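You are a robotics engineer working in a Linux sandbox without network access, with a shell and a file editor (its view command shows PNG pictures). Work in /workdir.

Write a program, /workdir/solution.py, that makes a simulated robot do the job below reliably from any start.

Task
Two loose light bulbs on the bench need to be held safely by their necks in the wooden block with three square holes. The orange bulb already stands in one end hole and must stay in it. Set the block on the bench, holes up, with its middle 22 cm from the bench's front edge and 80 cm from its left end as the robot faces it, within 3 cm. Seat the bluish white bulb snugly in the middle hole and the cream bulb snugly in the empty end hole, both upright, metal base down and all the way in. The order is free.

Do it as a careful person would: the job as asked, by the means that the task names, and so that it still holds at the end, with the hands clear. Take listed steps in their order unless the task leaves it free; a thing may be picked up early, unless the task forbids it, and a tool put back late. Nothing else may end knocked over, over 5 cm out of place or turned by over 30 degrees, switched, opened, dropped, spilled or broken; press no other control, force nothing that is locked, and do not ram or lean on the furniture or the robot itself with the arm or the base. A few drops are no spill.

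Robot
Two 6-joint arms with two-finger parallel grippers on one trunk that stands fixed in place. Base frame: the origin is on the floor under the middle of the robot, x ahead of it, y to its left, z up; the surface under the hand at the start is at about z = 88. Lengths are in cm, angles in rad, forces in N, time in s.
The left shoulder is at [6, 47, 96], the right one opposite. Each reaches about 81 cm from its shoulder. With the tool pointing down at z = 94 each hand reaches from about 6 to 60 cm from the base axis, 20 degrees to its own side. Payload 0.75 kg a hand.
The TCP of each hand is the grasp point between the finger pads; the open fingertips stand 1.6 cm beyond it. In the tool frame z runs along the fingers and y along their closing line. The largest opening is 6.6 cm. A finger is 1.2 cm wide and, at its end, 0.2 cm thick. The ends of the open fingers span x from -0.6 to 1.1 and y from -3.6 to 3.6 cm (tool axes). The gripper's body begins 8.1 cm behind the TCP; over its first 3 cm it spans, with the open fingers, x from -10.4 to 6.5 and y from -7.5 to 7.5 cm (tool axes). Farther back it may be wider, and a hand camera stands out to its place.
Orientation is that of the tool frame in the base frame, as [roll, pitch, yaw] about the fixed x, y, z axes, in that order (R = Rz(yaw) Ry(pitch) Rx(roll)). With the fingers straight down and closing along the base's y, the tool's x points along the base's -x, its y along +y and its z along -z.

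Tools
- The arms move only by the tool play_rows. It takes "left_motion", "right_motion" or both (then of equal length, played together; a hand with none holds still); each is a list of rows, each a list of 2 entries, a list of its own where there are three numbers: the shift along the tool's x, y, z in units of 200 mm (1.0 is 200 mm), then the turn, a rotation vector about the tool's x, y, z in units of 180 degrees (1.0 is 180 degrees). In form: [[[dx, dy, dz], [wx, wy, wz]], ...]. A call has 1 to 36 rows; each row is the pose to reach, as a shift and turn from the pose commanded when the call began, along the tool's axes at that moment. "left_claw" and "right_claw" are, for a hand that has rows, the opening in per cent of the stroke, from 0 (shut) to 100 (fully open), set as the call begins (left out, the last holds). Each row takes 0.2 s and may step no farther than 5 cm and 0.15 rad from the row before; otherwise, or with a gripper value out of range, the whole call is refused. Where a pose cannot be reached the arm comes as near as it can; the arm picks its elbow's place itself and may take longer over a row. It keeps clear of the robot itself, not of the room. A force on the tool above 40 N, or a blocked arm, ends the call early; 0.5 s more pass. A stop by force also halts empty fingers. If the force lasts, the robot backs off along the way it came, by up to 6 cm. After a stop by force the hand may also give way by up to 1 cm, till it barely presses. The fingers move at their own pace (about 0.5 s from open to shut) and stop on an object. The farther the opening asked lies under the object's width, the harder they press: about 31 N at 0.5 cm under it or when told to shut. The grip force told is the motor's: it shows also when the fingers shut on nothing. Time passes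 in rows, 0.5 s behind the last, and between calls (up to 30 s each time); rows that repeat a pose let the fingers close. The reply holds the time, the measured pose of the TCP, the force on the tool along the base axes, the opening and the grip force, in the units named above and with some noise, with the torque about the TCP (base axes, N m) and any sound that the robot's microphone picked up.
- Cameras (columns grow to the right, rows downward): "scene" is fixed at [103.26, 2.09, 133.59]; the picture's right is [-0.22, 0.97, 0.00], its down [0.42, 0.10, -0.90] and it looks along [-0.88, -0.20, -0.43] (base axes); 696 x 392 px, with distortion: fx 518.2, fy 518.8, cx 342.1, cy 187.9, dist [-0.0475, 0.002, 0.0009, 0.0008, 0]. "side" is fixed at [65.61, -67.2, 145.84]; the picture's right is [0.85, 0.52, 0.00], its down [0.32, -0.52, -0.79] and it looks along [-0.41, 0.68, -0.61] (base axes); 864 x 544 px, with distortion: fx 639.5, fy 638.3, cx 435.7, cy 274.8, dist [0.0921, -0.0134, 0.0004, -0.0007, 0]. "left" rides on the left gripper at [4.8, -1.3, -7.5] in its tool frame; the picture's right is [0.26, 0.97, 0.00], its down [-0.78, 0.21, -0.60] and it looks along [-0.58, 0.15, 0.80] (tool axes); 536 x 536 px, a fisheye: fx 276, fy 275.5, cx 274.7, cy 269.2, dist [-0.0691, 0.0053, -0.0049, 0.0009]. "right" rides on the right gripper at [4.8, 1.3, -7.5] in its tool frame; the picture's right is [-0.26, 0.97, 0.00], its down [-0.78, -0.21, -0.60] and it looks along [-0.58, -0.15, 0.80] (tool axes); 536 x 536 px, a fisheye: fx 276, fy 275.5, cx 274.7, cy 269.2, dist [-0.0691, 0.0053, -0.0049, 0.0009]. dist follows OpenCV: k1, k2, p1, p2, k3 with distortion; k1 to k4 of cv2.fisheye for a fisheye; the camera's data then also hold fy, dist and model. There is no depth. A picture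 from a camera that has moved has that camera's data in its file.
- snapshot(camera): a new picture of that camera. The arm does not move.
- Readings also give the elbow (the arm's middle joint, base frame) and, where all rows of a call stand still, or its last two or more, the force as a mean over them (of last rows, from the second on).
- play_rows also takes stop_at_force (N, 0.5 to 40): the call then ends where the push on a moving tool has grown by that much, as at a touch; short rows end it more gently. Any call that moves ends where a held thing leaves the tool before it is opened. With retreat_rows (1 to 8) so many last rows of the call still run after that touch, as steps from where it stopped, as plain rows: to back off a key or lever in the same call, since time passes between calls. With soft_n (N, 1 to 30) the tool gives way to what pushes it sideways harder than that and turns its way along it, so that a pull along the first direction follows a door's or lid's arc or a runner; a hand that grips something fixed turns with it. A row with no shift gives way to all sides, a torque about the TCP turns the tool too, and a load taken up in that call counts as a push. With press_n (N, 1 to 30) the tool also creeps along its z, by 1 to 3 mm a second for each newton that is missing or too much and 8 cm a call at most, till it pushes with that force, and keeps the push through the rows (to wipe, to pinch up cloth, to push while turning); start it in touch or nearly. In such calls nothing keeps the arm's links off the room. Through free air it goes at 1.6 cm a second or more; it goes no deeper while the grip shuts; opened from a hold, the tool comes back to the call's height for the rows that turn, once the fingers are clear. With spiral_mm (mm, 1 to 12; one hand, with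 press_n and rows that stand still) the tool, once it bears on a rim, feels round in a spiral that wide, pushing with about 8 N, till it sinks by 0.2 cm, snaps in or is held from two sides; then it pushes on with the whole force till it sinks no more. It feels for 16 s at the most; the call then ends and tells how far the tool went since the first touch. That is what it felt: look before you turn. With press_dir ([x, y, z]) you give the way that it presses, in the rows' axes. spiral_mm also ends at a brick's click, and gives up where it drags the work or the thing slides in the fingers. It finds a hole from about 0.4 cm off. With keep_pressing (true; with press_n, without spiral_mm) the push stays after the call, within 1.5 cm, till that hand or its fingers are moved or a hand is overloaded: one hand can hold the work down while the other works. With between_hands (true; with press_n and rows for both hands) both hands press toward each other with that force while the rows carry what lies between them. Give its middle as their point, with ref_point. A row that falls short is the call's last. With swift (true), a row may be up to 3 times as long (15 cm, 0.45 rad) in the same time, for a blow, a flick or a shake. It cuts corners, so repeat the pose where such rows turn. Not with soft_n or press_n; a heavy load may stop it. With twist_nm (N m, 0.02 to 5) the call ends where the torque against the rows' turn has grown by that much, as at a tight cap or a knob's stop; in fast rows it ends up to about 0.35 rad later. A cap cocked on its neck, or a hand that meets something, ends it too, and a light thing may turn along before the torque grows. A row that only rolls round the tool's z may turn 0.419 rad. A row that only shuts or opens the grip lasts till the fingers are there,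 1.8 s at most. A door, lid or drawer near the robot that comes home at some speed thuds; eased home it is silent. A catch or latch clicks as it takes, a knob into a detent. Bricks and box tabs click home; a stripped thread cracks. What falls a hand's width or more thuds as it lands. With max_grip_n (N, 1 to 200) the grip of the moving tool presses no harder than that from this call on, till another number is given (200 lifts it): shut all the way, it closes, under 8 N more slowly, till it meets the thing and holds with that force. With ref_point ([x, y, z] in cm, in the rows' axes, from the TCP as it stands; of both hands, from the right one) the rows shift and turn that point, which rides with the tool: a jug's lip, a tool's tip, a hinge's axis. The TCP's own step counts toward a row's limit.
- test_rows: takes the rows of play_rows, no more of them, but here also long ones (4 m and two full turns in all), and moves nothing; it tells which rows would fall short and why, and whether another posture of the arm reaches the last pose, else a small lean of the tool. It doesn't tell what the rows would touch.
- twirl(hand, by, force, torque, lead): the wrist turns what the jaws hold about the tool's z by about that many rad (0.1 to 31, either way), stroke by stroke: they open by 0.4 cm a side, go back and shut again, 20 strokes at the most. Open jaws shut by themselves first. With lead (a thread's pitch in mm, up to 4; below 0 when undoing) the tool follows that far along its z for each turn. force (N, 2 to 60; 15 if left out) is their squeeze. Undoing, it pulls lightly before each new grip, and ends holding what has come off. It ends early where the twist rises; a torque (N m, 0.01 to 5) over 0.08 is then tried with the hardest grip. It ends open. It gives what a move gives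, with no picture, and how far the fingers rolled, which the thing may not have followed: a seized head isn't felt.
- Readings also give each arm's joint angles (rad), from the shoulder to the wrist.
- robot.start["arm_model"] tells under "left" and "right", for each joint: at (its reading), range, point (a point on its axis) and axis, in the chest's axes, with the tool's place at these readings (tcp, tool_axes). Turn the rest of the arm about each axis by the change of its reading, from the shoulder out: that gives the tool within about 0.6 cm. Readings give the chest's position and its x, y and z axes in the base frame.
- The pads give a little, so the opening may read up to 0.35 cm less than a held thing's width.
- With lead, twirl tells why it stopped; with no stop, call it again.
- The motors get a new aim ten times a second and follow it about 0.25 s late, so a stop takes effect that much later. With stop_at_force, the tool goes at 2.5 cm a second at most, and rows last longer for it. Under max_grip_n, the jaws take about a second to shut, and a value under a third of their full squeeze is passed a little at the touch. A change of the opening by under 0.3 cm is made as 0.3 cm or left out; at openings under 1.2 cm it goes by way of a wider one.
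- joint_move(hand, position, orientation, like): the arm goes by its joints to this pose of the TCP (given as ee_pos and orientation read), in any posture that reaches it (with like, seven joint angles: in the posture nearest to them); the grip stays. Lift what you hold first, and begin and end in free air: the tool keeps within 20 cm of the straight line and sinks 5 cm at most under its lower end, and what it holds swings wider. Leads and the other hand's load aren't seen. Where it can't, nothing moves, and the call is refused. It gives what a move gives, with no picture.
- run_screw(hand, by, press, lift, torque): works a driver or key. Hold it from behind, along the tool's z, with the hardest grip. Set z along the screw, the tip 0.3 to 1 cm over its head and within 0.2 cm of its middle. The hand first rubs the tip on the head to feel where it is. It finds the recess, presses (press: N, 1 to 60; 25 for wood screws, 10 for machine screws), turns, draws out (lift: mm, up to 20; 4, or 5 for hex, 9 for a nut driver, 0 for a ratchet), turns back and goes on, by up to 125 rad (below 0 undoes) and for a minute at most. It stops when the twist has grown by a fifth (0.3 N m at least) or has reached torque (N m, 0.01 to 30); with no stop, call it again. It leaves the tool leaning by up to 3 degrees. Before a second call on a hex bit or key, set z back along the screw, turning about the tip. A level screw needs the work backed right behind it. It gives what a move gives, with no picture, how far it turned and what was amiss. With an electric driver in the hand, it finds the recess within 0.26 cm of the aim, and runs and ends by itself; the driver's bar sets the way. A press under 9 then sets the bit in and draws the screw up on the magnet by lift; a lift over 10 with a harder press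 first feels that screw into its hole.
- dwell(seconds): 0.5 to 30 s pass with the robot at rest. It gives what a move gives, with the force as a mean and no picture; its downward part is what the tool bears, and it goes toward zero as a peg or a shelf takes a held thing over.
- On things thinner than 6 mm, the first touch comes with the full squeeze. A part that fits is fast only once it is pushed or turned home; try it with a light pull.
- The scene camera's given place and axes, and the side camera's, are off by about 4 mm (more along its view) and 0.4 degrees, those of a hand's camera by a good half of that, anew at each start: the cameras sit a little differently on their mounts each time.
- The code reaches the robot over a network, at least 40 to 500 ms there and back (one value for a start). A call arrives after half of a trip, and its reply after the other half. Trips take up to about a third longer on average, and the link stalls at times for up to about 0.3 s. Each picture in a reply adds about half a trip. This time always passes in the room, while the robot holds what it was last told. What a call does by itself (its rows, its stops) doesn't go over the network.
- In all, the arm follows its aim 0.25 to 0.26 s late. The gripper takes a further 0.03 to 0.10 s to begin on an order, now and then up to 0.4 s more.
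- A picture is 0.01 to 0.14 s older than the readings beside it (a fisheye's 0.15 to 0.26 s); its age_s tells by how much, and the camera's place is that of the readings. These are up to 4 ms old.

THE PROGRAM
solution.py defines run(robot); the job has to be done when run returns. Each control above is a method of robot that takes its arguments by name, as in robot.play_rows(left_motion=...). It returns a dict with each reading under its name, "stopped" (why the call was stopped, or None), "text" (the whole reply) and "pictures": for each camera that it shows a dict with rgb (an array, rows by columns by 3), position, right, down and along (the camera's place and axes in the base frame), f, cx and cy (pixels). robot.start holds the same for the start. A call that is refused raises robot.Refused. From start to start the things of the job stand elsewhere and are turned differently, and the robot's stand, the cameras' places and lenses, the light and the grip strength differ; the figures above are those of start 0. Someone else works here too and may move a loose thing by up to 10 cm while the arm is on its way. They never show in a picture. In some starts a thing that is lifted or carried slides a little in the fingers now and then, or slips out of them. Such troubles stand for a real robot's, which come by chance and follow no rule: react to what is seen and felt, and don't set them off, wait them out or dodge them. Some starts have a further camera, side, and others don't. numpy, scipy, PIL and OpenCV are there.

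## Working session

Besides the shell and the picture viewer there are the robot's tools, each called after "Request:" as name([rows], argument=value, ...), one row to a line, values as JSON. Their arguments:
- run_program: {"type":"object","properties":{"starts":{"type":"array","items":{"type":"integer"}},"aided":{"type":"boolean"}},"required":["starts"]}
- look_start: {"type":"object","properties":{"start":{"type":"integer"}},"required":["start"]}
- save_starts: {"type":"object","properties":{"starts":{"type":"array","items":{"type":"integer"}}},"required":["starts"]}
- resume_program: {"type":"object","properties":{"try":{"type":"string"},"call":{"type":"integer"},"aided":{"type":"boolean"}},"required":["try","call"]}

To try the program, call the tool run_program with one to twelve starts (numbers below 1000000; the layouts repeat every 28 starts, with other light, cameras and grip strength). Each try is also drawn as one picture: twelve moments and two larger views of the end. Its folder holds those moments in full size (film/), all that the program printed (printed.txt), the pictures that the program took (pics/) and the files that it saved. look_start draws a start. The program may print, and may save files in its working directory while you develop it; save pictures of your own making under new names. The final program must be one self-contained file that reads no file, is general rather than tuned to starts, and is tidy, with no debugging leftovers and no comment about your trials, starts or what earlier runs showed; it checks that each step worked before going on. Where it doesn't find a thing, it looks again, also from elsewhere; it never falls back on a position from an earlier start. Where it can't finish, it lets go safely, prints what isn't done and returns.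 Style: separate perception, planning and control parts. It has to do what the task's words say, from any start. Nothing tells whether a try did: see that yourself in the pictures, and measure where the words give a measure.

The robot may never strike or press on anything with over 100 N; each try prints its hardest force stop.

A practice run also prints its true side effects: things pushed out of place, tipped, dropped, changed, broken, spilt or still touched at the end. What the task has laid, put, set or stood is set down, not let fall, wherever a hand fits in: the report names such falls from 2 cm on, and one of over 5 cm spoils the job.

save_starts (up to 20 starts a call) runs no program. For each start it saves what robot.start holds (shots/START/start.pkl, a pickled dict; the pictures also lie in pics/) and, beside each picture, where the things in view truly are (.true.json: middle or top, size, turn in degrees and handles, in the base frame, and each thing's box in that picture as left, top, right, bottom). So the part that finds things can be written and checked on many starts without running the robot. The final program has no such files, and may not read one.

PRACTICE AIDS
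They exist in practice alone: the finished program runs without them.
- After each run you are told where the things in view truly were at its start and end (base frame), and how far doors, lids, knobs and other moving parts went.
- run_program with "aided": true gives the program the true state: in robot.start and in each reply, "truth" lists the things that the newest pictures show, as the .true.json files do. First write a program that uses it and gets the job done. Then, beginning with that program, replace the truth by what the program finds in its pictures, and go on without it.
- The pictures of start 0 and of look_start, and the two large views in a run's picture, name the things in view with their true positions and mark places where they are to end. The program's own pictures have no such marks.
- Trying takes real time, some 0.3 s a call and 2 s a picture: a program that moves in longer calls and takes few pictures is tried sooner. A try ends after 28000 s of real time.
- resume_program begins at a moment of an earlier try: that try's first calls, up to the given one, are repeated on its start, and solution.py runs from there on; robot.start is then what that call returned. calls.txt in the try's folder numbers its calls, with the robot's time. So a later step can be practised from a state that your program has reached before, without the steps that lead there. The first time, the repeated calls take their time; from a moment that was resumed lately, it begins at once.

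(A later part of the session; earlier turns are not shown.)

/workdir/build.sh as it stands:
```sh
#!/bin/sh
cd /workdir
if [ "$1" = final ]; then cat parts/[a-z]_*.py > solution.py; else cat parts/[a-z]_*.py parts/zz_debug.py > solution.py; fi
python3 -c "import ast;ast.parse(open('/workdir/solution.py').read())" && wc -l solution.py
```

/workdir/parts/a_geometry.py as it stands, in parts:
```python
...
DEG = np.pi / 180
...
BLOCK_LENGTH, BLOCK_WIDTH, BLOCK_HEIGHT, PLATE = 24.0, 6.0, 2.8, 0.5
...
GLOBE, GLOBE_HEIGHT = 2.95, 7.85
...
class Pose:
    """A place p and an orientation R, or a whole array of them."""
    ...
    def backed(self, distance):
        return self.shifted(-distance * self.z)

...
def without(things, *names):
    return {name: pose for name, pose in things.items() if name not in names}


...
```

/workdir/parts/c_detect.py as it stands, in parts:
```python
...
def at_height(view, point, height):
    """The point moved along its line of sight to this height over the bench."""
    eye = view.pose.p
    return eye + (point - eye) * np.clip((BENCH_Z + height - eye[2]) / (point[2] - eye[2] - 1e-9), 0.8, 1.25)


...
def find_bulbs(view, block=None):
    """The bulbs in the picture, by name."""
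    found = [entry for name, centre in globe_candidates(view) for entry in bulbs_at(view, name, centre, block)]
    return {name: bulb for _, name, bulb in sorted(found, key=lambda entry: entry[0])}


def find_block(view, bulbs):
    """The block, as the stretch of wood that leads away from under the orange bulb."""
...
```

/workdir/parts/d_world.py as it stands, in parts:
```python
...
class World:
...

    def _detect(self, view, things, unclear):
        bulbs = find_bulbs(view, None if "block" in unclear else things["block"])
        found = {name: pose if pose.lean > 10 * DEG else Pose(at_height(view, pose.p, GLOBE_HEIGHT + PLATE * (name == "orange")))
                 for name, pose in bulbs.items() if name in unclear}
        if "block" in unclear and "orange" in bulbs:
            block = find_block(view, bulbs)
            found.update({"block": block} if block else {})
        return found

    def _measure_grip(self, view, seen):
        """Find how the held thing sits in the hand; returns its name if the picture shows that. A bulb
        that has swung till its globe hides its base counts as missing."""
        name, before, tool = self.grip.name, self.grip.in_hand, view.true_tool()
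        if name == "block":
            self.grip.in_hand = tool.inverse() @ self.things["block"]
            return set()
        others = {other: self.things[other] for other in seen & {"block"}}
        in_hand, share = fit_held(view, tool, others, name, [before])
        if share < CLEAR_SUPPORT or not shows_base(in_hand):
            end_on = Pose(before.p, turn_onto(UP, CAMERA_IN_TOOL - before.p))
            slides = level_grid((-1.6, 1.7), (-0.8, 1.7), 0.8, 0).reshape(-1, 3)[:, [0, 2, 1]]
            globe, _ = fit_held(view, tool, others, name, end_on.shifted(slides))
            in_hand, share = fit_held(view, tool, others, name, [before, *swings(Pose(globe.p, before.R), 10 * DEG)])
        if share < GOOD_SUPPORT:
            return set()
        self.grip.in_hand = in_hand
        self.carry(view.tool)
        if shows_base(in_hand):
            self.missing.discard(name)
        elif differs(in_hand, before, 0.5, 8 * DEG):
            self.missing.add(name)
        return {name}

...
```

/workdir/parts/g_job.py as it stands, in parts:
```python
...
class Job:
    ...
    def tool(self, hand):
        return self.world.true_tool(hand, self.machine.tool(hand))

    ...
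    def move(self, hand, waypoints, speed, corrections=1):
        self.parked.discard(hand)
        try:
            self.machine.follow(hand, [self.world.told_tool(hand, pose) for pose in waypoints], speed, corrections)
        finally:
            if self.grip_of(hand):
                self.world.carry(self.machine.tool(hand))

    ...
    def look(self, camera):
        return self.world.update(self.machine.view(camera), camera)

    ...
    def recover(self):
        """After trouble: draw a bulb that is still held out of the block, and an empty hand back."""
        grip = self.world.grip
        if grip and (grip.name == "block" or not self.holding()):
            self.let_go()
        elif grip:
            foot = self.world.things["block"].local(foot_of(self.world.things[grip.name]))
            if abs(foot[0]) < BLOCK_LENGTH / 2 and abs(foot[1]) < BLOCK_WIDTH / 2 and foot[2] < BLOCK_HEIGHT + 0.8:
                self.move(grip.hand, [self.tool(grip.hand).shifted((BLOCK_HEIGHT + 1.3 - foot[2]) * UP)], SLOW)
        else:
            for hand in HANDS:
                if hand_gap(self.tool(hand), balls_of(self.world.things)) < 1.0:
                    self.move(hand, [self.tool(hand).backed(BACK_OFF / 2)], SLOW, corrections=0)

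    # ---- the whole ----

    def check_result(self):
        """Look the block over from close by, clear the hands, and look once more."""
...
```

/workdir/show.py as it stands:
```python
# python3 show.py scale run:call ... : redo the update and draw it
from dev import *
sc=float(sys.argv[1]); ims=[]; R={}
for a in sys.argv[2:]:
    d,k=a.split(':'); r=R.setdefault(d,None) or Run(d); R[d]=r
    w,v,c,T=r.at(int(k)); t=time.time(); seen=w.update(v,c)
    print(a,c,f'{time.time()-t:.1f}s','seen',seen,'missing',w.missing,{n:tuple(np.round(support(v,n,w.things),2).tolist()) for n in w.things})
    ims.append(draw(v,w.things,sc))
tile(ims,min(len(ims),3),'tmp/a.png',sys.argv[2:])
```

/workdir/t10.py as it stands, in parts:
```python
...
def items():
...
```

Request:
resume_program(try="014_start1", call=43, aided=true)

```text
start 1: the program ran to its end; ended at 104 s after 28 calls; force stops 0; side effects: none; picture: runs/015_start1/film.png
truly, at the start (base frame, cm): bulb holding block middle [45.8, -7.2, 89.4], turned 90.0 degrees; repair bench top top [63.0, -5.0, 88.0], turned -90.0 degrees; daylight bulb middle [43.0, 21.3, 93.3], turned 131.0 degrees; middle bulb block hole top [45.8, -7.2, 88.5], turned 90.0 degrees; warm white bulb middle [32.8, -24.1, 93.3], turned 81.0 degrees; right bulb block hole top [45.8, -15.2, 88.5], turned 90.0 degrees; amber bulb middle [45.8, 0.8, 93.8], turned 90.0 degrees; cartridge fuse middle [55.5, 10.0, 89.0], turned 78.0 degrees; cartridge fuse middle [56.5, 0.0, 89.0], turned 98.0 degrees; cable lug middle [56.5, -16.4, 88.6], turned 99.0 degrees; voltage test pen middle [55.0, 26.3, 88.8], turned -90.0 degrees; battery drawer middle [41.9, -5.0, 75.7], slid to 0.0 (shut 0.0, open 36.0); voltage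 test pen switch middle [55.0, 31.2, 89.9], turned to -20.0 degrees (shut -20.0, open 20.0); cable lug middle [61.0, -15.2, 88.6], turned 92.0 degrees; fuse tester switch middle [64.0, -0.5, 91.5], turned to -20.0 degrees (shut -20.0, open 20.0); cable lug middle [65.5, -14.0, 88.6], turned 85.0 degrees
truly, at the end (base frame, cm): bulb holding block middle [47.6, 4.9, 89.4], turned 75.0 degrees; repair bench top top [63.0, -5.0, 88.0], turned -90.0 degrees; daylight bulb middle [53.7, 18.2, 90.4], turned 72.0 degrees; middle bulb block hole top [47.6, 4.9, 88.5], turned 75.0 degrees; warm white bulb middle [32.8, -24.1, 93.3], turned 81.0 degrees; right bulb block hole top [45.5, -2.9, 88.5], turned 75.0 degrees; amber bulb middle [49.6, 12.6, 93.8], turned 75.0 degrees; voltage test pen switch middle [55.0, 31.3, 89.9], turned to -20.0 degrees (shut -20.0, open 20.0); voltage test pen middle [55.0, 26.3, 88.8], turned -90.0 degrees; cartridge fuse middle [55.5, 10.0, 89.0], turned 78.0 degrees; cartridge fuse middle [56.5, 0.0, 89.0], turned 98.0 degrees; guest room hair dryer reset key middle [72.0, 39.0, 95.3], slid to -0.0 (shut 0.0, open 0.3); guest room hair dryer middle [77.3, 32.5, 91.5], turned -90.0 degrees; fuse tester middle [66.5, 4.0, 90.0], turned -90.0 degrees; guest room smoke alarm test key middle [58.5, 55.0, 91.1], slid to -0.0 (shut 0.0, open 0.3); fuse tester switch middle [64.0, -0.5, 91.5], turned to -20.0 degrees (shut -20.0, open 20.0)
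truly, parts that move: battery drawer slides from 0 (shut) to 360 (open) mm: 0 at the start, 0 to 0 on the way, 0 at the end; voltage test pen switch turns from -20 (shut) to 20 (open) degrees: -20 at the start, -20 to -20 on the way, -20 at the end; fuse tester switch turns from -20 (shut) to 20 (open) degrees: -20 at the start, -20 to -20 on the way, -20 at the end; left hinge screw head turns from 0 (shut) to 360 (open) degrees: 0 at the start, 0 to 0 on the way, 0 at the end; left hinge screw slides from 0 (shut) to 16 (open) mm: 0 at the start, 0 to 0 on the way, 0 at the end; guest room hair dryer reset key slides from 0 (shut) to 3 (open) mm: -0 at the start, -0 to -0 on the way, -0 at the end; guest room smoke alarm test key slides from 0 (shut) to 3 (open) mm: -0 at the start, -0 to -0 on the way, -0 at the end; terminal drawer slides from 0 (shut) to 360 (open) mm: 0 at the start, 0 to 0 on the way, 0 at the end
right [44.58, -7.96, 102.59] elbow [18.11, -37.81, 122.51] [('dayl', [43.0, 21.3, 93.3], 0), ('warm', [32.8, -24.1, 93.3], 0)]
right [43.53, -11.11, 105.68] elbow [15.81, -39.8, 124.09] [('dayl', [43.0, 21.3, 93.3], 0), ('warm', [32.8, -24.1, 93.3], 0)]
right [41.85, -15.82, 106.76] elbow [12.7, -42.51, 125.48] [('dayl', [43.0, 21.3, 93.3], 0), ('warm', [32.8, -24.1, 93.3], 0)]
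right [39.53, -22.42, 108.08] elbow [8.39, -45.6, 126.5] [('dayl', [43.0, 21.3, 93.3], 0), ('warm', [32.8, -24.1, 93.3], 0)]
right [37.32, -29.61, 109.65] elbow [4.3, -47.69, 126.5] [('dayl', [43.0, 21.3, 93.3], 0), ('warm', [32.8, -24.1, 93.3], 0)]
right [34.73, -36.96, 111.18] elbow [0.7, -48.42, 126.1] [('dayl', [43.0, 21.3, 93.3], 0), ('warm', [32.8, -24.1, 93.3], 0)]
right [33.26, -41.87, 112.21] elbow [-1.09, -47.89, 125.7] [('dayl', [43.0, 21.3, 93.3], 0), ('warm', [32.8, -24.1, 93.3], 0)]
right [33.26, -41.88, 112.24] elbow [-1.09, -47.89, 125.7] [('dayl', [43.0, 21.3, 93.3], 0), ('warm', [32.8, -24.1, 93.3], 0)]
left [34.32, 39.5, 111.2] elbow [-1.0, 48.41, 125.8] [('dayl', [43.0, 21.3, 93.3], 0), ('warm', [32.8, -24.1, 93.3], 0)]
left [36.29, 35.29, 109.19] elbow [0.1, 48.39, 126.02] [('dayl', [43.0, 21.3, 93.3], 0), ('warm', [32.8, -24.1, 93.3], 0)]
left [37.91, 31.05, 107.07] elbow [2.2, 47.99, 126.3] [('dayl', [43.0, 21.3, 93.3], 0), ('warm', [32.8, -24.1, 93.3], 0)]
left [39.86, 26.79, 104.88] elbow [5.99, 47.0, 126.59] [('dayl', [43.0, 21.3, 93.3], 0), ('warm', [32.8, -24.1, 93.3], 0)]
left [40.55, 25.33, 104.02] elbow [7.59, 46.51, 126.51] [('dayl', [53.5, 18.0, 90.4], 79), ('warm', [32.8, -24.1, 93.3], 0)]
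left [40.94, 25.48, 104.28] elbow [7.59, 46.51, 126.51] [('dayl', [53.7, 18.2, 90.4], 78), ('warm', [32.8, -24.1, 93.3], 0)]
```

```bash
cd /workdir && ls runs/015_start1/pics | tail -12; python3 - <<'EOF'
import cv2,glob,numpy as np
f=sorted(glob.glob('/workdir/runs/015_start1/pics/*scene.png'))[-4:]
ims=[cv2.resize(cv2.imread(x)[100:392,330:696],None,fx=1.5,fy=1.5,interpolation=cv2.INTER_CUBIC) for x in f]
cv2.imwrite('/workdir/tmp/a.png',np.vstack([np.hstack(ims[:2]),np.hstack(ims[2:])]))
EOF
```

```text
074_scene.json
074_scene.png
076_scene.json
076_scene.png
078_scene.json
078_scene.png
080_scene.json
080_scene.png
082_scene.json
082_scene.png
084_scene.json
084_scene.png
```

View /workdir/tmp/a.png

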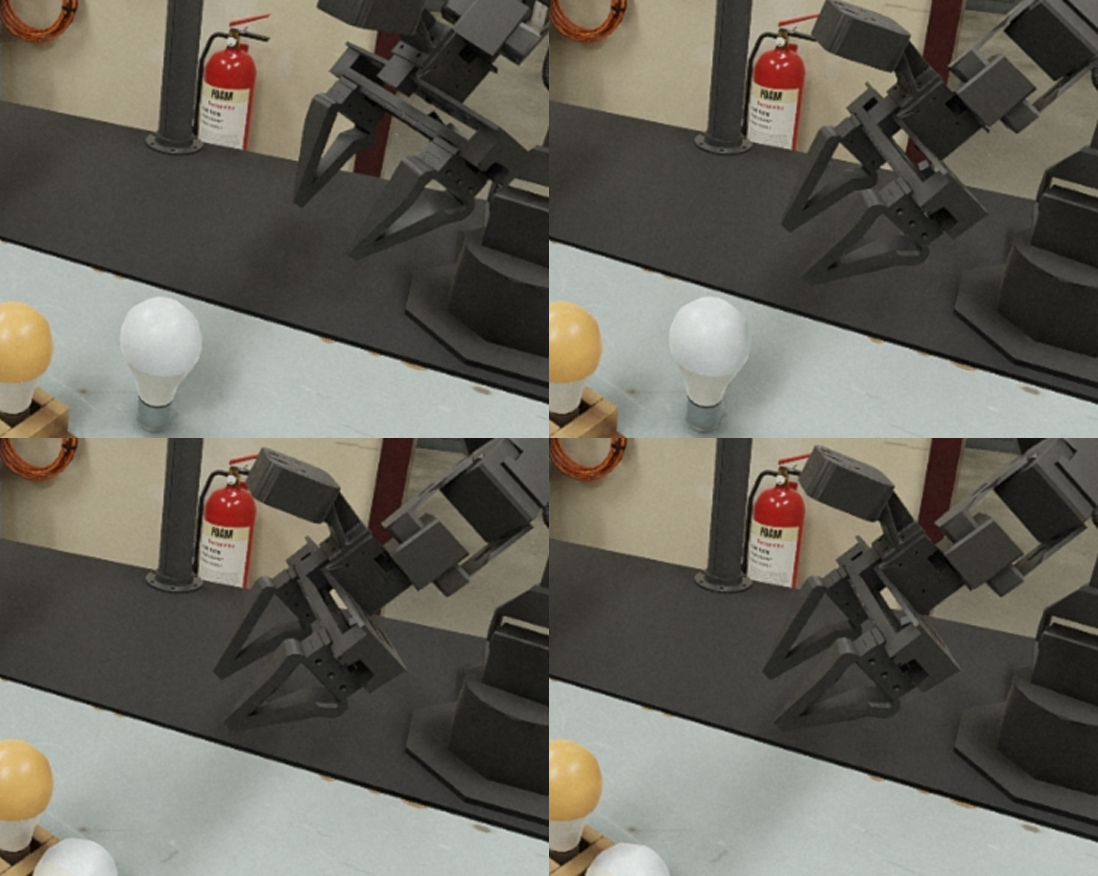

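```bash
cd /workdir && ./build.sh && cat parts/c_detect.py && OMP_NUM_THREADS=1 python3 show.py 1 014_start7:23 014_start1:47
```

```text
2112 solution.py


# ======================================================================================
# Perception: finding things of which nothing is known yet
# ======================================================================================

WORK_AREA = np.array([[12.0, -65.0], [85.0, 65.0]])
RING = 9
GOOD_SUPPORT = 0.6
HAND_SIGHT = 50.0
GLASS = {  # the least and the most warmth and greenness
    "bluish": np.array([[-0.06, -0.04], [0.05, -0.006]]),
    "cream": np.array([[0.06, -0.025], [0.3, 0.03]]),
    "orange": np.array([[0.42, 0.015], [1.1, 0.12]])}


def ring_scores(image, free):
    """For each pixel, how well the edges around it follow a circle of RING pixels."""
    smooth = cv2.GaussianBlur(image * CHANNEL_WEIGHTS, (0, 0), 0.7)
    dx, dy = (cv2.Sobel(smooth, cv2.CV_32F, *order) / 8 for order in ((1, 0), (0, 1)))
    xx, yy, xy = (dx * dx).sum(2), (dy * dy).sum(2), (dx * dy).sum(2)
    weight = cv2.erode(free, np.ones((3, 3))) / (np.maximum(xx + yy, 0.8 * cv2.blur(xx + yy, (5, 5))) + 0.008 ** 2)
    y, x = np.mgrid[-RING - 2:RING + 3, -RING - 2:RING + 3].astype(np.float32)
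    ring, angle = np.exp(-0.5 * ((np.hypot(x, y) - RING) / 0.6) ** 2), 2 * np.arctan2(y, x)
    ring = ring * (ring > 0.01) / ring.sum()
    score = (cv2.filter2D((xx - yy) * weight, -1, ring * np.cos(angle))
             + cv2.filter2D(2 * xy * weight, -1, ring * np.sin(angle)))
    return score / np.maximum(cv2.blur(free, ring.shape), 0.7)


def globe_candidates(view, count=4):
    """Names and centres of round things of a globe's size and colour just over the bench.
    They are sought in a stereographic copy of the picture, where every ball is a circle."""
    scale = 2 * view.focal[0]
    half = np.array(view.free.shape[::-1]) * (0.6 if view.fisheye else 0.5)
    a, b = np.meshgrid(*(np.arange(-int(h), int(h)) / scale for h in half))
    pixels = view.lens(np.stack([2 * a, 2 * b, 1 - a * a - b * b], -1))
    image, free = sample(view.image, pixels), sample(view.free, pixels)
    found = []
    for radius in 11 * 1.055 ** np.arange(40 if view.fisheye else 26):
        small, small_free = (cv2.resize(layer, None, fx=RING / radius, fy=RING / radius, interpolation=cv2.INTER_AREA)
                             for layer in (image, free))
        score = ring_scores(small, small_free)
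        rows, columns = np.nonzero((score > 0.3) & (score == cv2.dilate(score, np.ones((5, 5)))))
        middle = ((np.column_stack([columns, rows]) + 0.5) * radius / RING - 0.5 - half.astype(int)) / scale
        near, far = (2 * np.arctan(norm(middle) + side * radius / scale) for side in (-1, 1))
        off_axis = (near + far)[:, None] / 2
        rays = np.hstack([unit(middle) * np.sin(off_axis), np.cos(off_axis)])
        found += zip(score[rows, columns], view.pose.place(rays * GLOBE / np.sin((far - near)[:, None] / 2)))
    globes, eye = [], view.pose.p
    for _, centre in sorted(found, key=lambda entry: -entry[0]):
        distance = norm(centre - eye)
        if (LYING_HEIGHT - height_slack(view, centre) < centre[2] - BENCH_Z < GLOBE_HEIGHT + height_slack(view, centre)
                and np.all((WORK_AREA[0] < centre[:2]) & (centre[:2] < WORK_AREA[1]))
                and (distance < HAND_SIGHT or not view.fisheye)
                and not any(norm(np.cross(unit(other - eye), centre - eye)) < 0.8
                            and abs(norm(other - eye) / distance - 1) < 0.13 for _, other in globes)):
            name = glass_colour(view, Pose(centre))
            if name and sum(name == other for other, _ in globes) < count:
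                globes.append((name, centre))
    return globes


def height_slack(view, centre):
    return 2.0 + 0.12 * (view.pose.p[2] - centre[2])


def glass_colour(view, bulb):
    """The name of the bulb's colour; None where its upper part is no smooth glass of such a colour."""
    disc = level_grid((-0.78, 0.79), (-0.78, 0.79), 0.13, 0).reshape(-1, 3)
    disc = disc[norm(disc) < 0.78]
    skin = (disc + np.outer(np.sqrt(1 - norm(disc) ** 2), UP)) @ turn_onto(UP, unit(view.pose.p - bulb.p)).T
    pixels = view.project(bulb.p + GLOBE * skin)
    shown = view.sees(pixels) & (skin @ bulb.z > -0.4)
    if shown.sum() < 20:
        return None
    skin, colours = skin[shown], sample(view.image, pixels[shown])
    shading = np.hstack([skin, skin ** 2, skin * np.roll(skin, 1, 1)])
    roughness = np.abs(colours[:, 0] - shading @ np.linalg.lstsq(shading, colours[:, 0], rcond=None)[0])
    brightness, *tint = np.median(colours, 0) + 1e-6
    if brightness < 0.6 or np.percentile(roughness, 85) > 0.09 * brightness:
        return None
    return next((name for name, (low, high) in GLASS.items()
                 if np.all((low * brightness < tint) & (tint < high * brightness))), None)


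def at_height(view, point, height):
    """The point moved along its line of sight to this height over the bench."""
    eye = view.pose.p
    return eye + (point - eye) * np.clip((BENCH_Z + height - eye[2]) / (point[2] - eye[2] - 1e-9), 0.8, 1.25)


def lying_guesses(view, centre):
    """The two ways of lying with the globe here in which the neck's sides best follow edges."""
    azimuths = np.arange(0, 360, 6) * DEG
    axes = np.cos(LYING_LEAN) * UP - np.sin(LYING_LEAN) * np.array([level(azimuth) for azimuth in azimuths])
    heights = np.linspace(0.5, 5.5, 8)
    sideways = unit(np.cross(axes, centre - view.pose.p))[:, None, None] * np.array([-1, 1])[:, None, None]
    points = (centre + axes[:, None, None] * (heights - GLOBE_HEIGHT)[:, None]
              + sideways * np.interp(heights, *PROFILE.T)[:, None])
    along, across = (np.broadcast_to(a, points.shape).reshape(-1, 3) for a in (axes[:, None, None], sideways))
    sides = Outline(points.reshape(-1, 3), along, across, np.full(len(along), ANY_EDGE))
    offsets, clearness = find_edges(view, *pixel_normals(view, sides), sides.kinds, NEAR_REACH)
    pixels_per_cm = view.focal[0] / norm(centre - view.pose.p)
    score = (clearness / (1 + (offsets / (0.2 * pixels_per_cm)) ** 2)).reshape(len(axes), -1).sum(1)
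    score *= score == ndimage.maximum_filter1d(score, 7, mode="wrap")
    return [Pose(centre, lying_bulb(0, 0, azimuths[k]).R) for k in np.argsort(-score)[:2]]


def bulbs_at(view, name, centre, block):
    """The standing or lying bulbs that explain a globe, each with its merit."""
    def near(height):
        return abs(centre[2] - BENCH_Z - height) < height_slack(view, centre)

    def start(height):
        return centre if view.fisheye else at_height(view, centre, height)

    guesses = [Pose(start(GLOBE_HEIGHT))] if near(GLOBE_HEIGHT) else []
    if name == "orange":
        block = Pose(start(GLOBE_HEIGHT) - [0, 0, PLATE + GLOBE_HEIGHT])
    elif near(LYING_HEIGHT):
        guesses += lying_guesses(view, start(LYING_HEIGHT))
    for guess in guesses:
        things = {name: guess} if block is None else {name: guess, "block": block}
        things = fit(view, things, {name: spread(2.0, 1.5 if view.fisheye else 0.5, (5 if guess.lean else 3) * DEG, 6 * DEG)}, (8, 5, 3, 3))
        share, count = support(view, name, things)
        if share > GOOD_SUPPORT and count >= (55 if guess.lean else 28) and glass_colour(view, things[name]) == name:
            yield count * (share - 0.5), name, things[name]


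def find_bulbs(view, block=None):
    """The bulbs in the picture, by name."""
    found = [entry for name, centre in globe_candidates(view) for entry in bulbs_at(view, name, centre, block)]
    return {name: bulb for _, name, bulb in sorted(found, key=lambda entry: entry[0])}


def find_block(view, bulbs):
    """The block, as the stretch of wood that leads away from under the orange bulb."""
    anchor = at_height(view, bulbs["orange"].p, PLATE + GLOBE_HEIGHT)
    spots = np.array([[x + a, b, BLOCK_HEIGHT] for x in HOLE_OF.values()
                      for a in (-2.2, 0, 2.2) for b in (-2.2, 0, 2.2)])
    guesses = [on_bench(*(anchor - HOLE_OF["orange"] * level(yaw))[:2], yaw) for yaw in np.arange(0, 360, 3) * DEG]
    pixels = view.project(np.array([guess.place(spots) for guess in guesses]))
    wood = np.sum((woodiness(sample(view.image, pixels)) - 0.5) * view.sees(pixels), 1)
    guess = guesses[np.argmax(ndimage.gaussian_filter1d(wood, 1.5, mode="wrap"))]
    things = fit(view, {**bulbs, "block": guess}, {"block": spread(1.5, 1.0, 3 * DEG, 8 * DEG)},
                 (20, 14, 10, 7, 5, 3, 3) if view.fisheye else (10, 7, 5, 3, 3))
    share, count = support(view, "block", things)
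    return things["block"] if share > GOOD_SUPPORT and count >= 80 else None


def benchlike(view, points):
    """1 at the points where the picture has the bench top's colour, -1 where not, 0 where it ends."""
    pixels = view.project(points)
    brightness, warmth, greenness = np.moveaxis(sample(view.image, pixels), -1, 0)
    alike = (np.abs(brightness - 1) < 0.35) & (np.abs(warmth) < 0.08) & (np.abs(greenness) < 0.05)
    return view.sees(pixels) * (2.0 * alike - 1)


def find_bench_edge(view, name, near):
    """The "front" or "corner" of the bench top near a point, where its colour ends on its level.
    Things on the bench leave some of that colour beyond them; the true corner leaves none."""
    shape = OUTLINE_OF[name](Pose([0, 0, 0]), None)[::3]
    beyond = level_grid((1, 22), (2, 14), 2.0, 0).reshape(-1, 3)[:None if name == "corner" else 0]
    places = near + level_grid((-24, 24), (-24, 24) if name == "corner" else (0, 0.1), 0.8, 0).reshape(-1, 1, 3)
    inside, outside = (benchlike(view, places + shape.points + side * shape.across) for side in (1.2, -1.2))
    stray = np.maximum(benchlike(view, places + beyond), 0).sum(1)
    guess = Pose(places[np.argmax(((inside - outside) * np.abs(inside * outside)).sum(1) - 2 * stray), 0])
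    things = fit(view, {name: guess}, {name: spread(2.0, 1e-3, 1e-4, 4 * DEG)}, (20, 14, 10, 7, 5, 3))
    share, count = support(view, name, things)
    runs_on = np.sum(benchlike(view, things[name].place(beyond)) > 0) > 3
    return things[name] if share > 0.45 and count >= 40 and not runs_on else None
014_start7:23 right 5.1s seen {'orange', 'bluish'} missing set() {'block': (0.0, 48.0), 'cream': (0.0, 0.0), 'orange': (0.65, 40.0), 'bluish': (0.82, 95.0)}
014_start1:47 left 4.8s seen {'orange', 'bluish', 'block'} missing set() {'block': (0.97, 219.0), 'orange': (0.62, 72.0), 'cream': (0.0, 0.0), 'bluish': (0.76, 62.0)}
```

View /workdir/tmp/a.png

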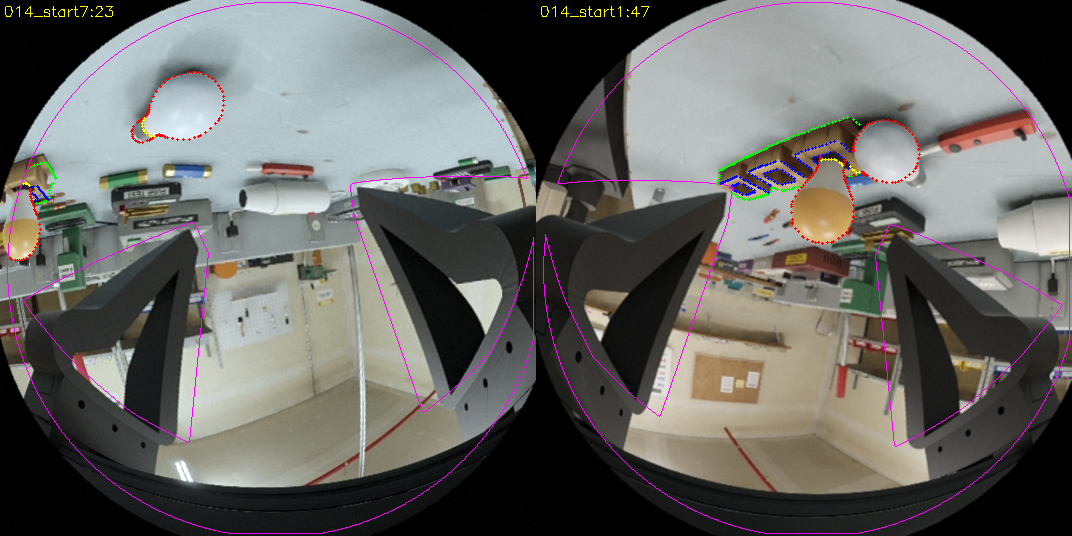

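```bash
cd /workdir && python3 - <<'EOF'
p='parts/d_world.py'; s=open(p).read()
old=s[s.index('    def _detect(self'):s.index('    def _measure_grip')]
new='''    def _detect(self, view, things, unclear):
        """Seek the unclear things afresh. The orange bulb alone doesn't tell whether it has left its hole."""
        bulbs = find_bulbs(view, None if "block" in unclear else things["block"])
        found = {name: pose if pose.lean > 10 * DEG else Pose(at_height(view, pose.p, GLOBE_HEIGHT + PLATE * (name == "orange")))
                 for name, pose in bulbs.items() if name in unclear}
        if "block" in unclear and "orange" in bulbs:
            block = find_block(view, bulbs)
            return without(found, "orange") if block is None else {**found, "block": block}
        return found

'''
s=s.replace(old,new); open(p,'w').write(s)
p='parts/g_job.py'; s=open(p).read()
s=s.replace('''        """After trouble: draw a bulb that is still held out of the block, and an empty hand back."""''','''        """After trouble: draw a bulb that is still held out of the block, or an empty hand back, and look."""''')
s=s.replace('''                    self.move(hand, [self.tool(hand).backed(BACK_OFF / 2)], SLOW, corrections=0)

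    # ---- the whole''','''                    self.move(hand, [self.tool(hand).backed(BACK_OFF / 2)], SLOW, corrections=0)
        for camera in self.machine.fixed_cameras:
            self.look(camera)

    # ---- the whole''')
open(p,'w').write(s)
EOF
./build.sh; OMP_NUM_THREADS=1 python3 show.py 1 014_start7:23
```

```text
2115 solution.py
014_start7:23 right 4.4s seen {'bluish'} missing {'block', 'orange'} {'block': (0.03, 65.0), 'cream': (0.0, 0.0), 'orange': (0.13, 69.0), 'bluish': (0.84, 95.0)}
```

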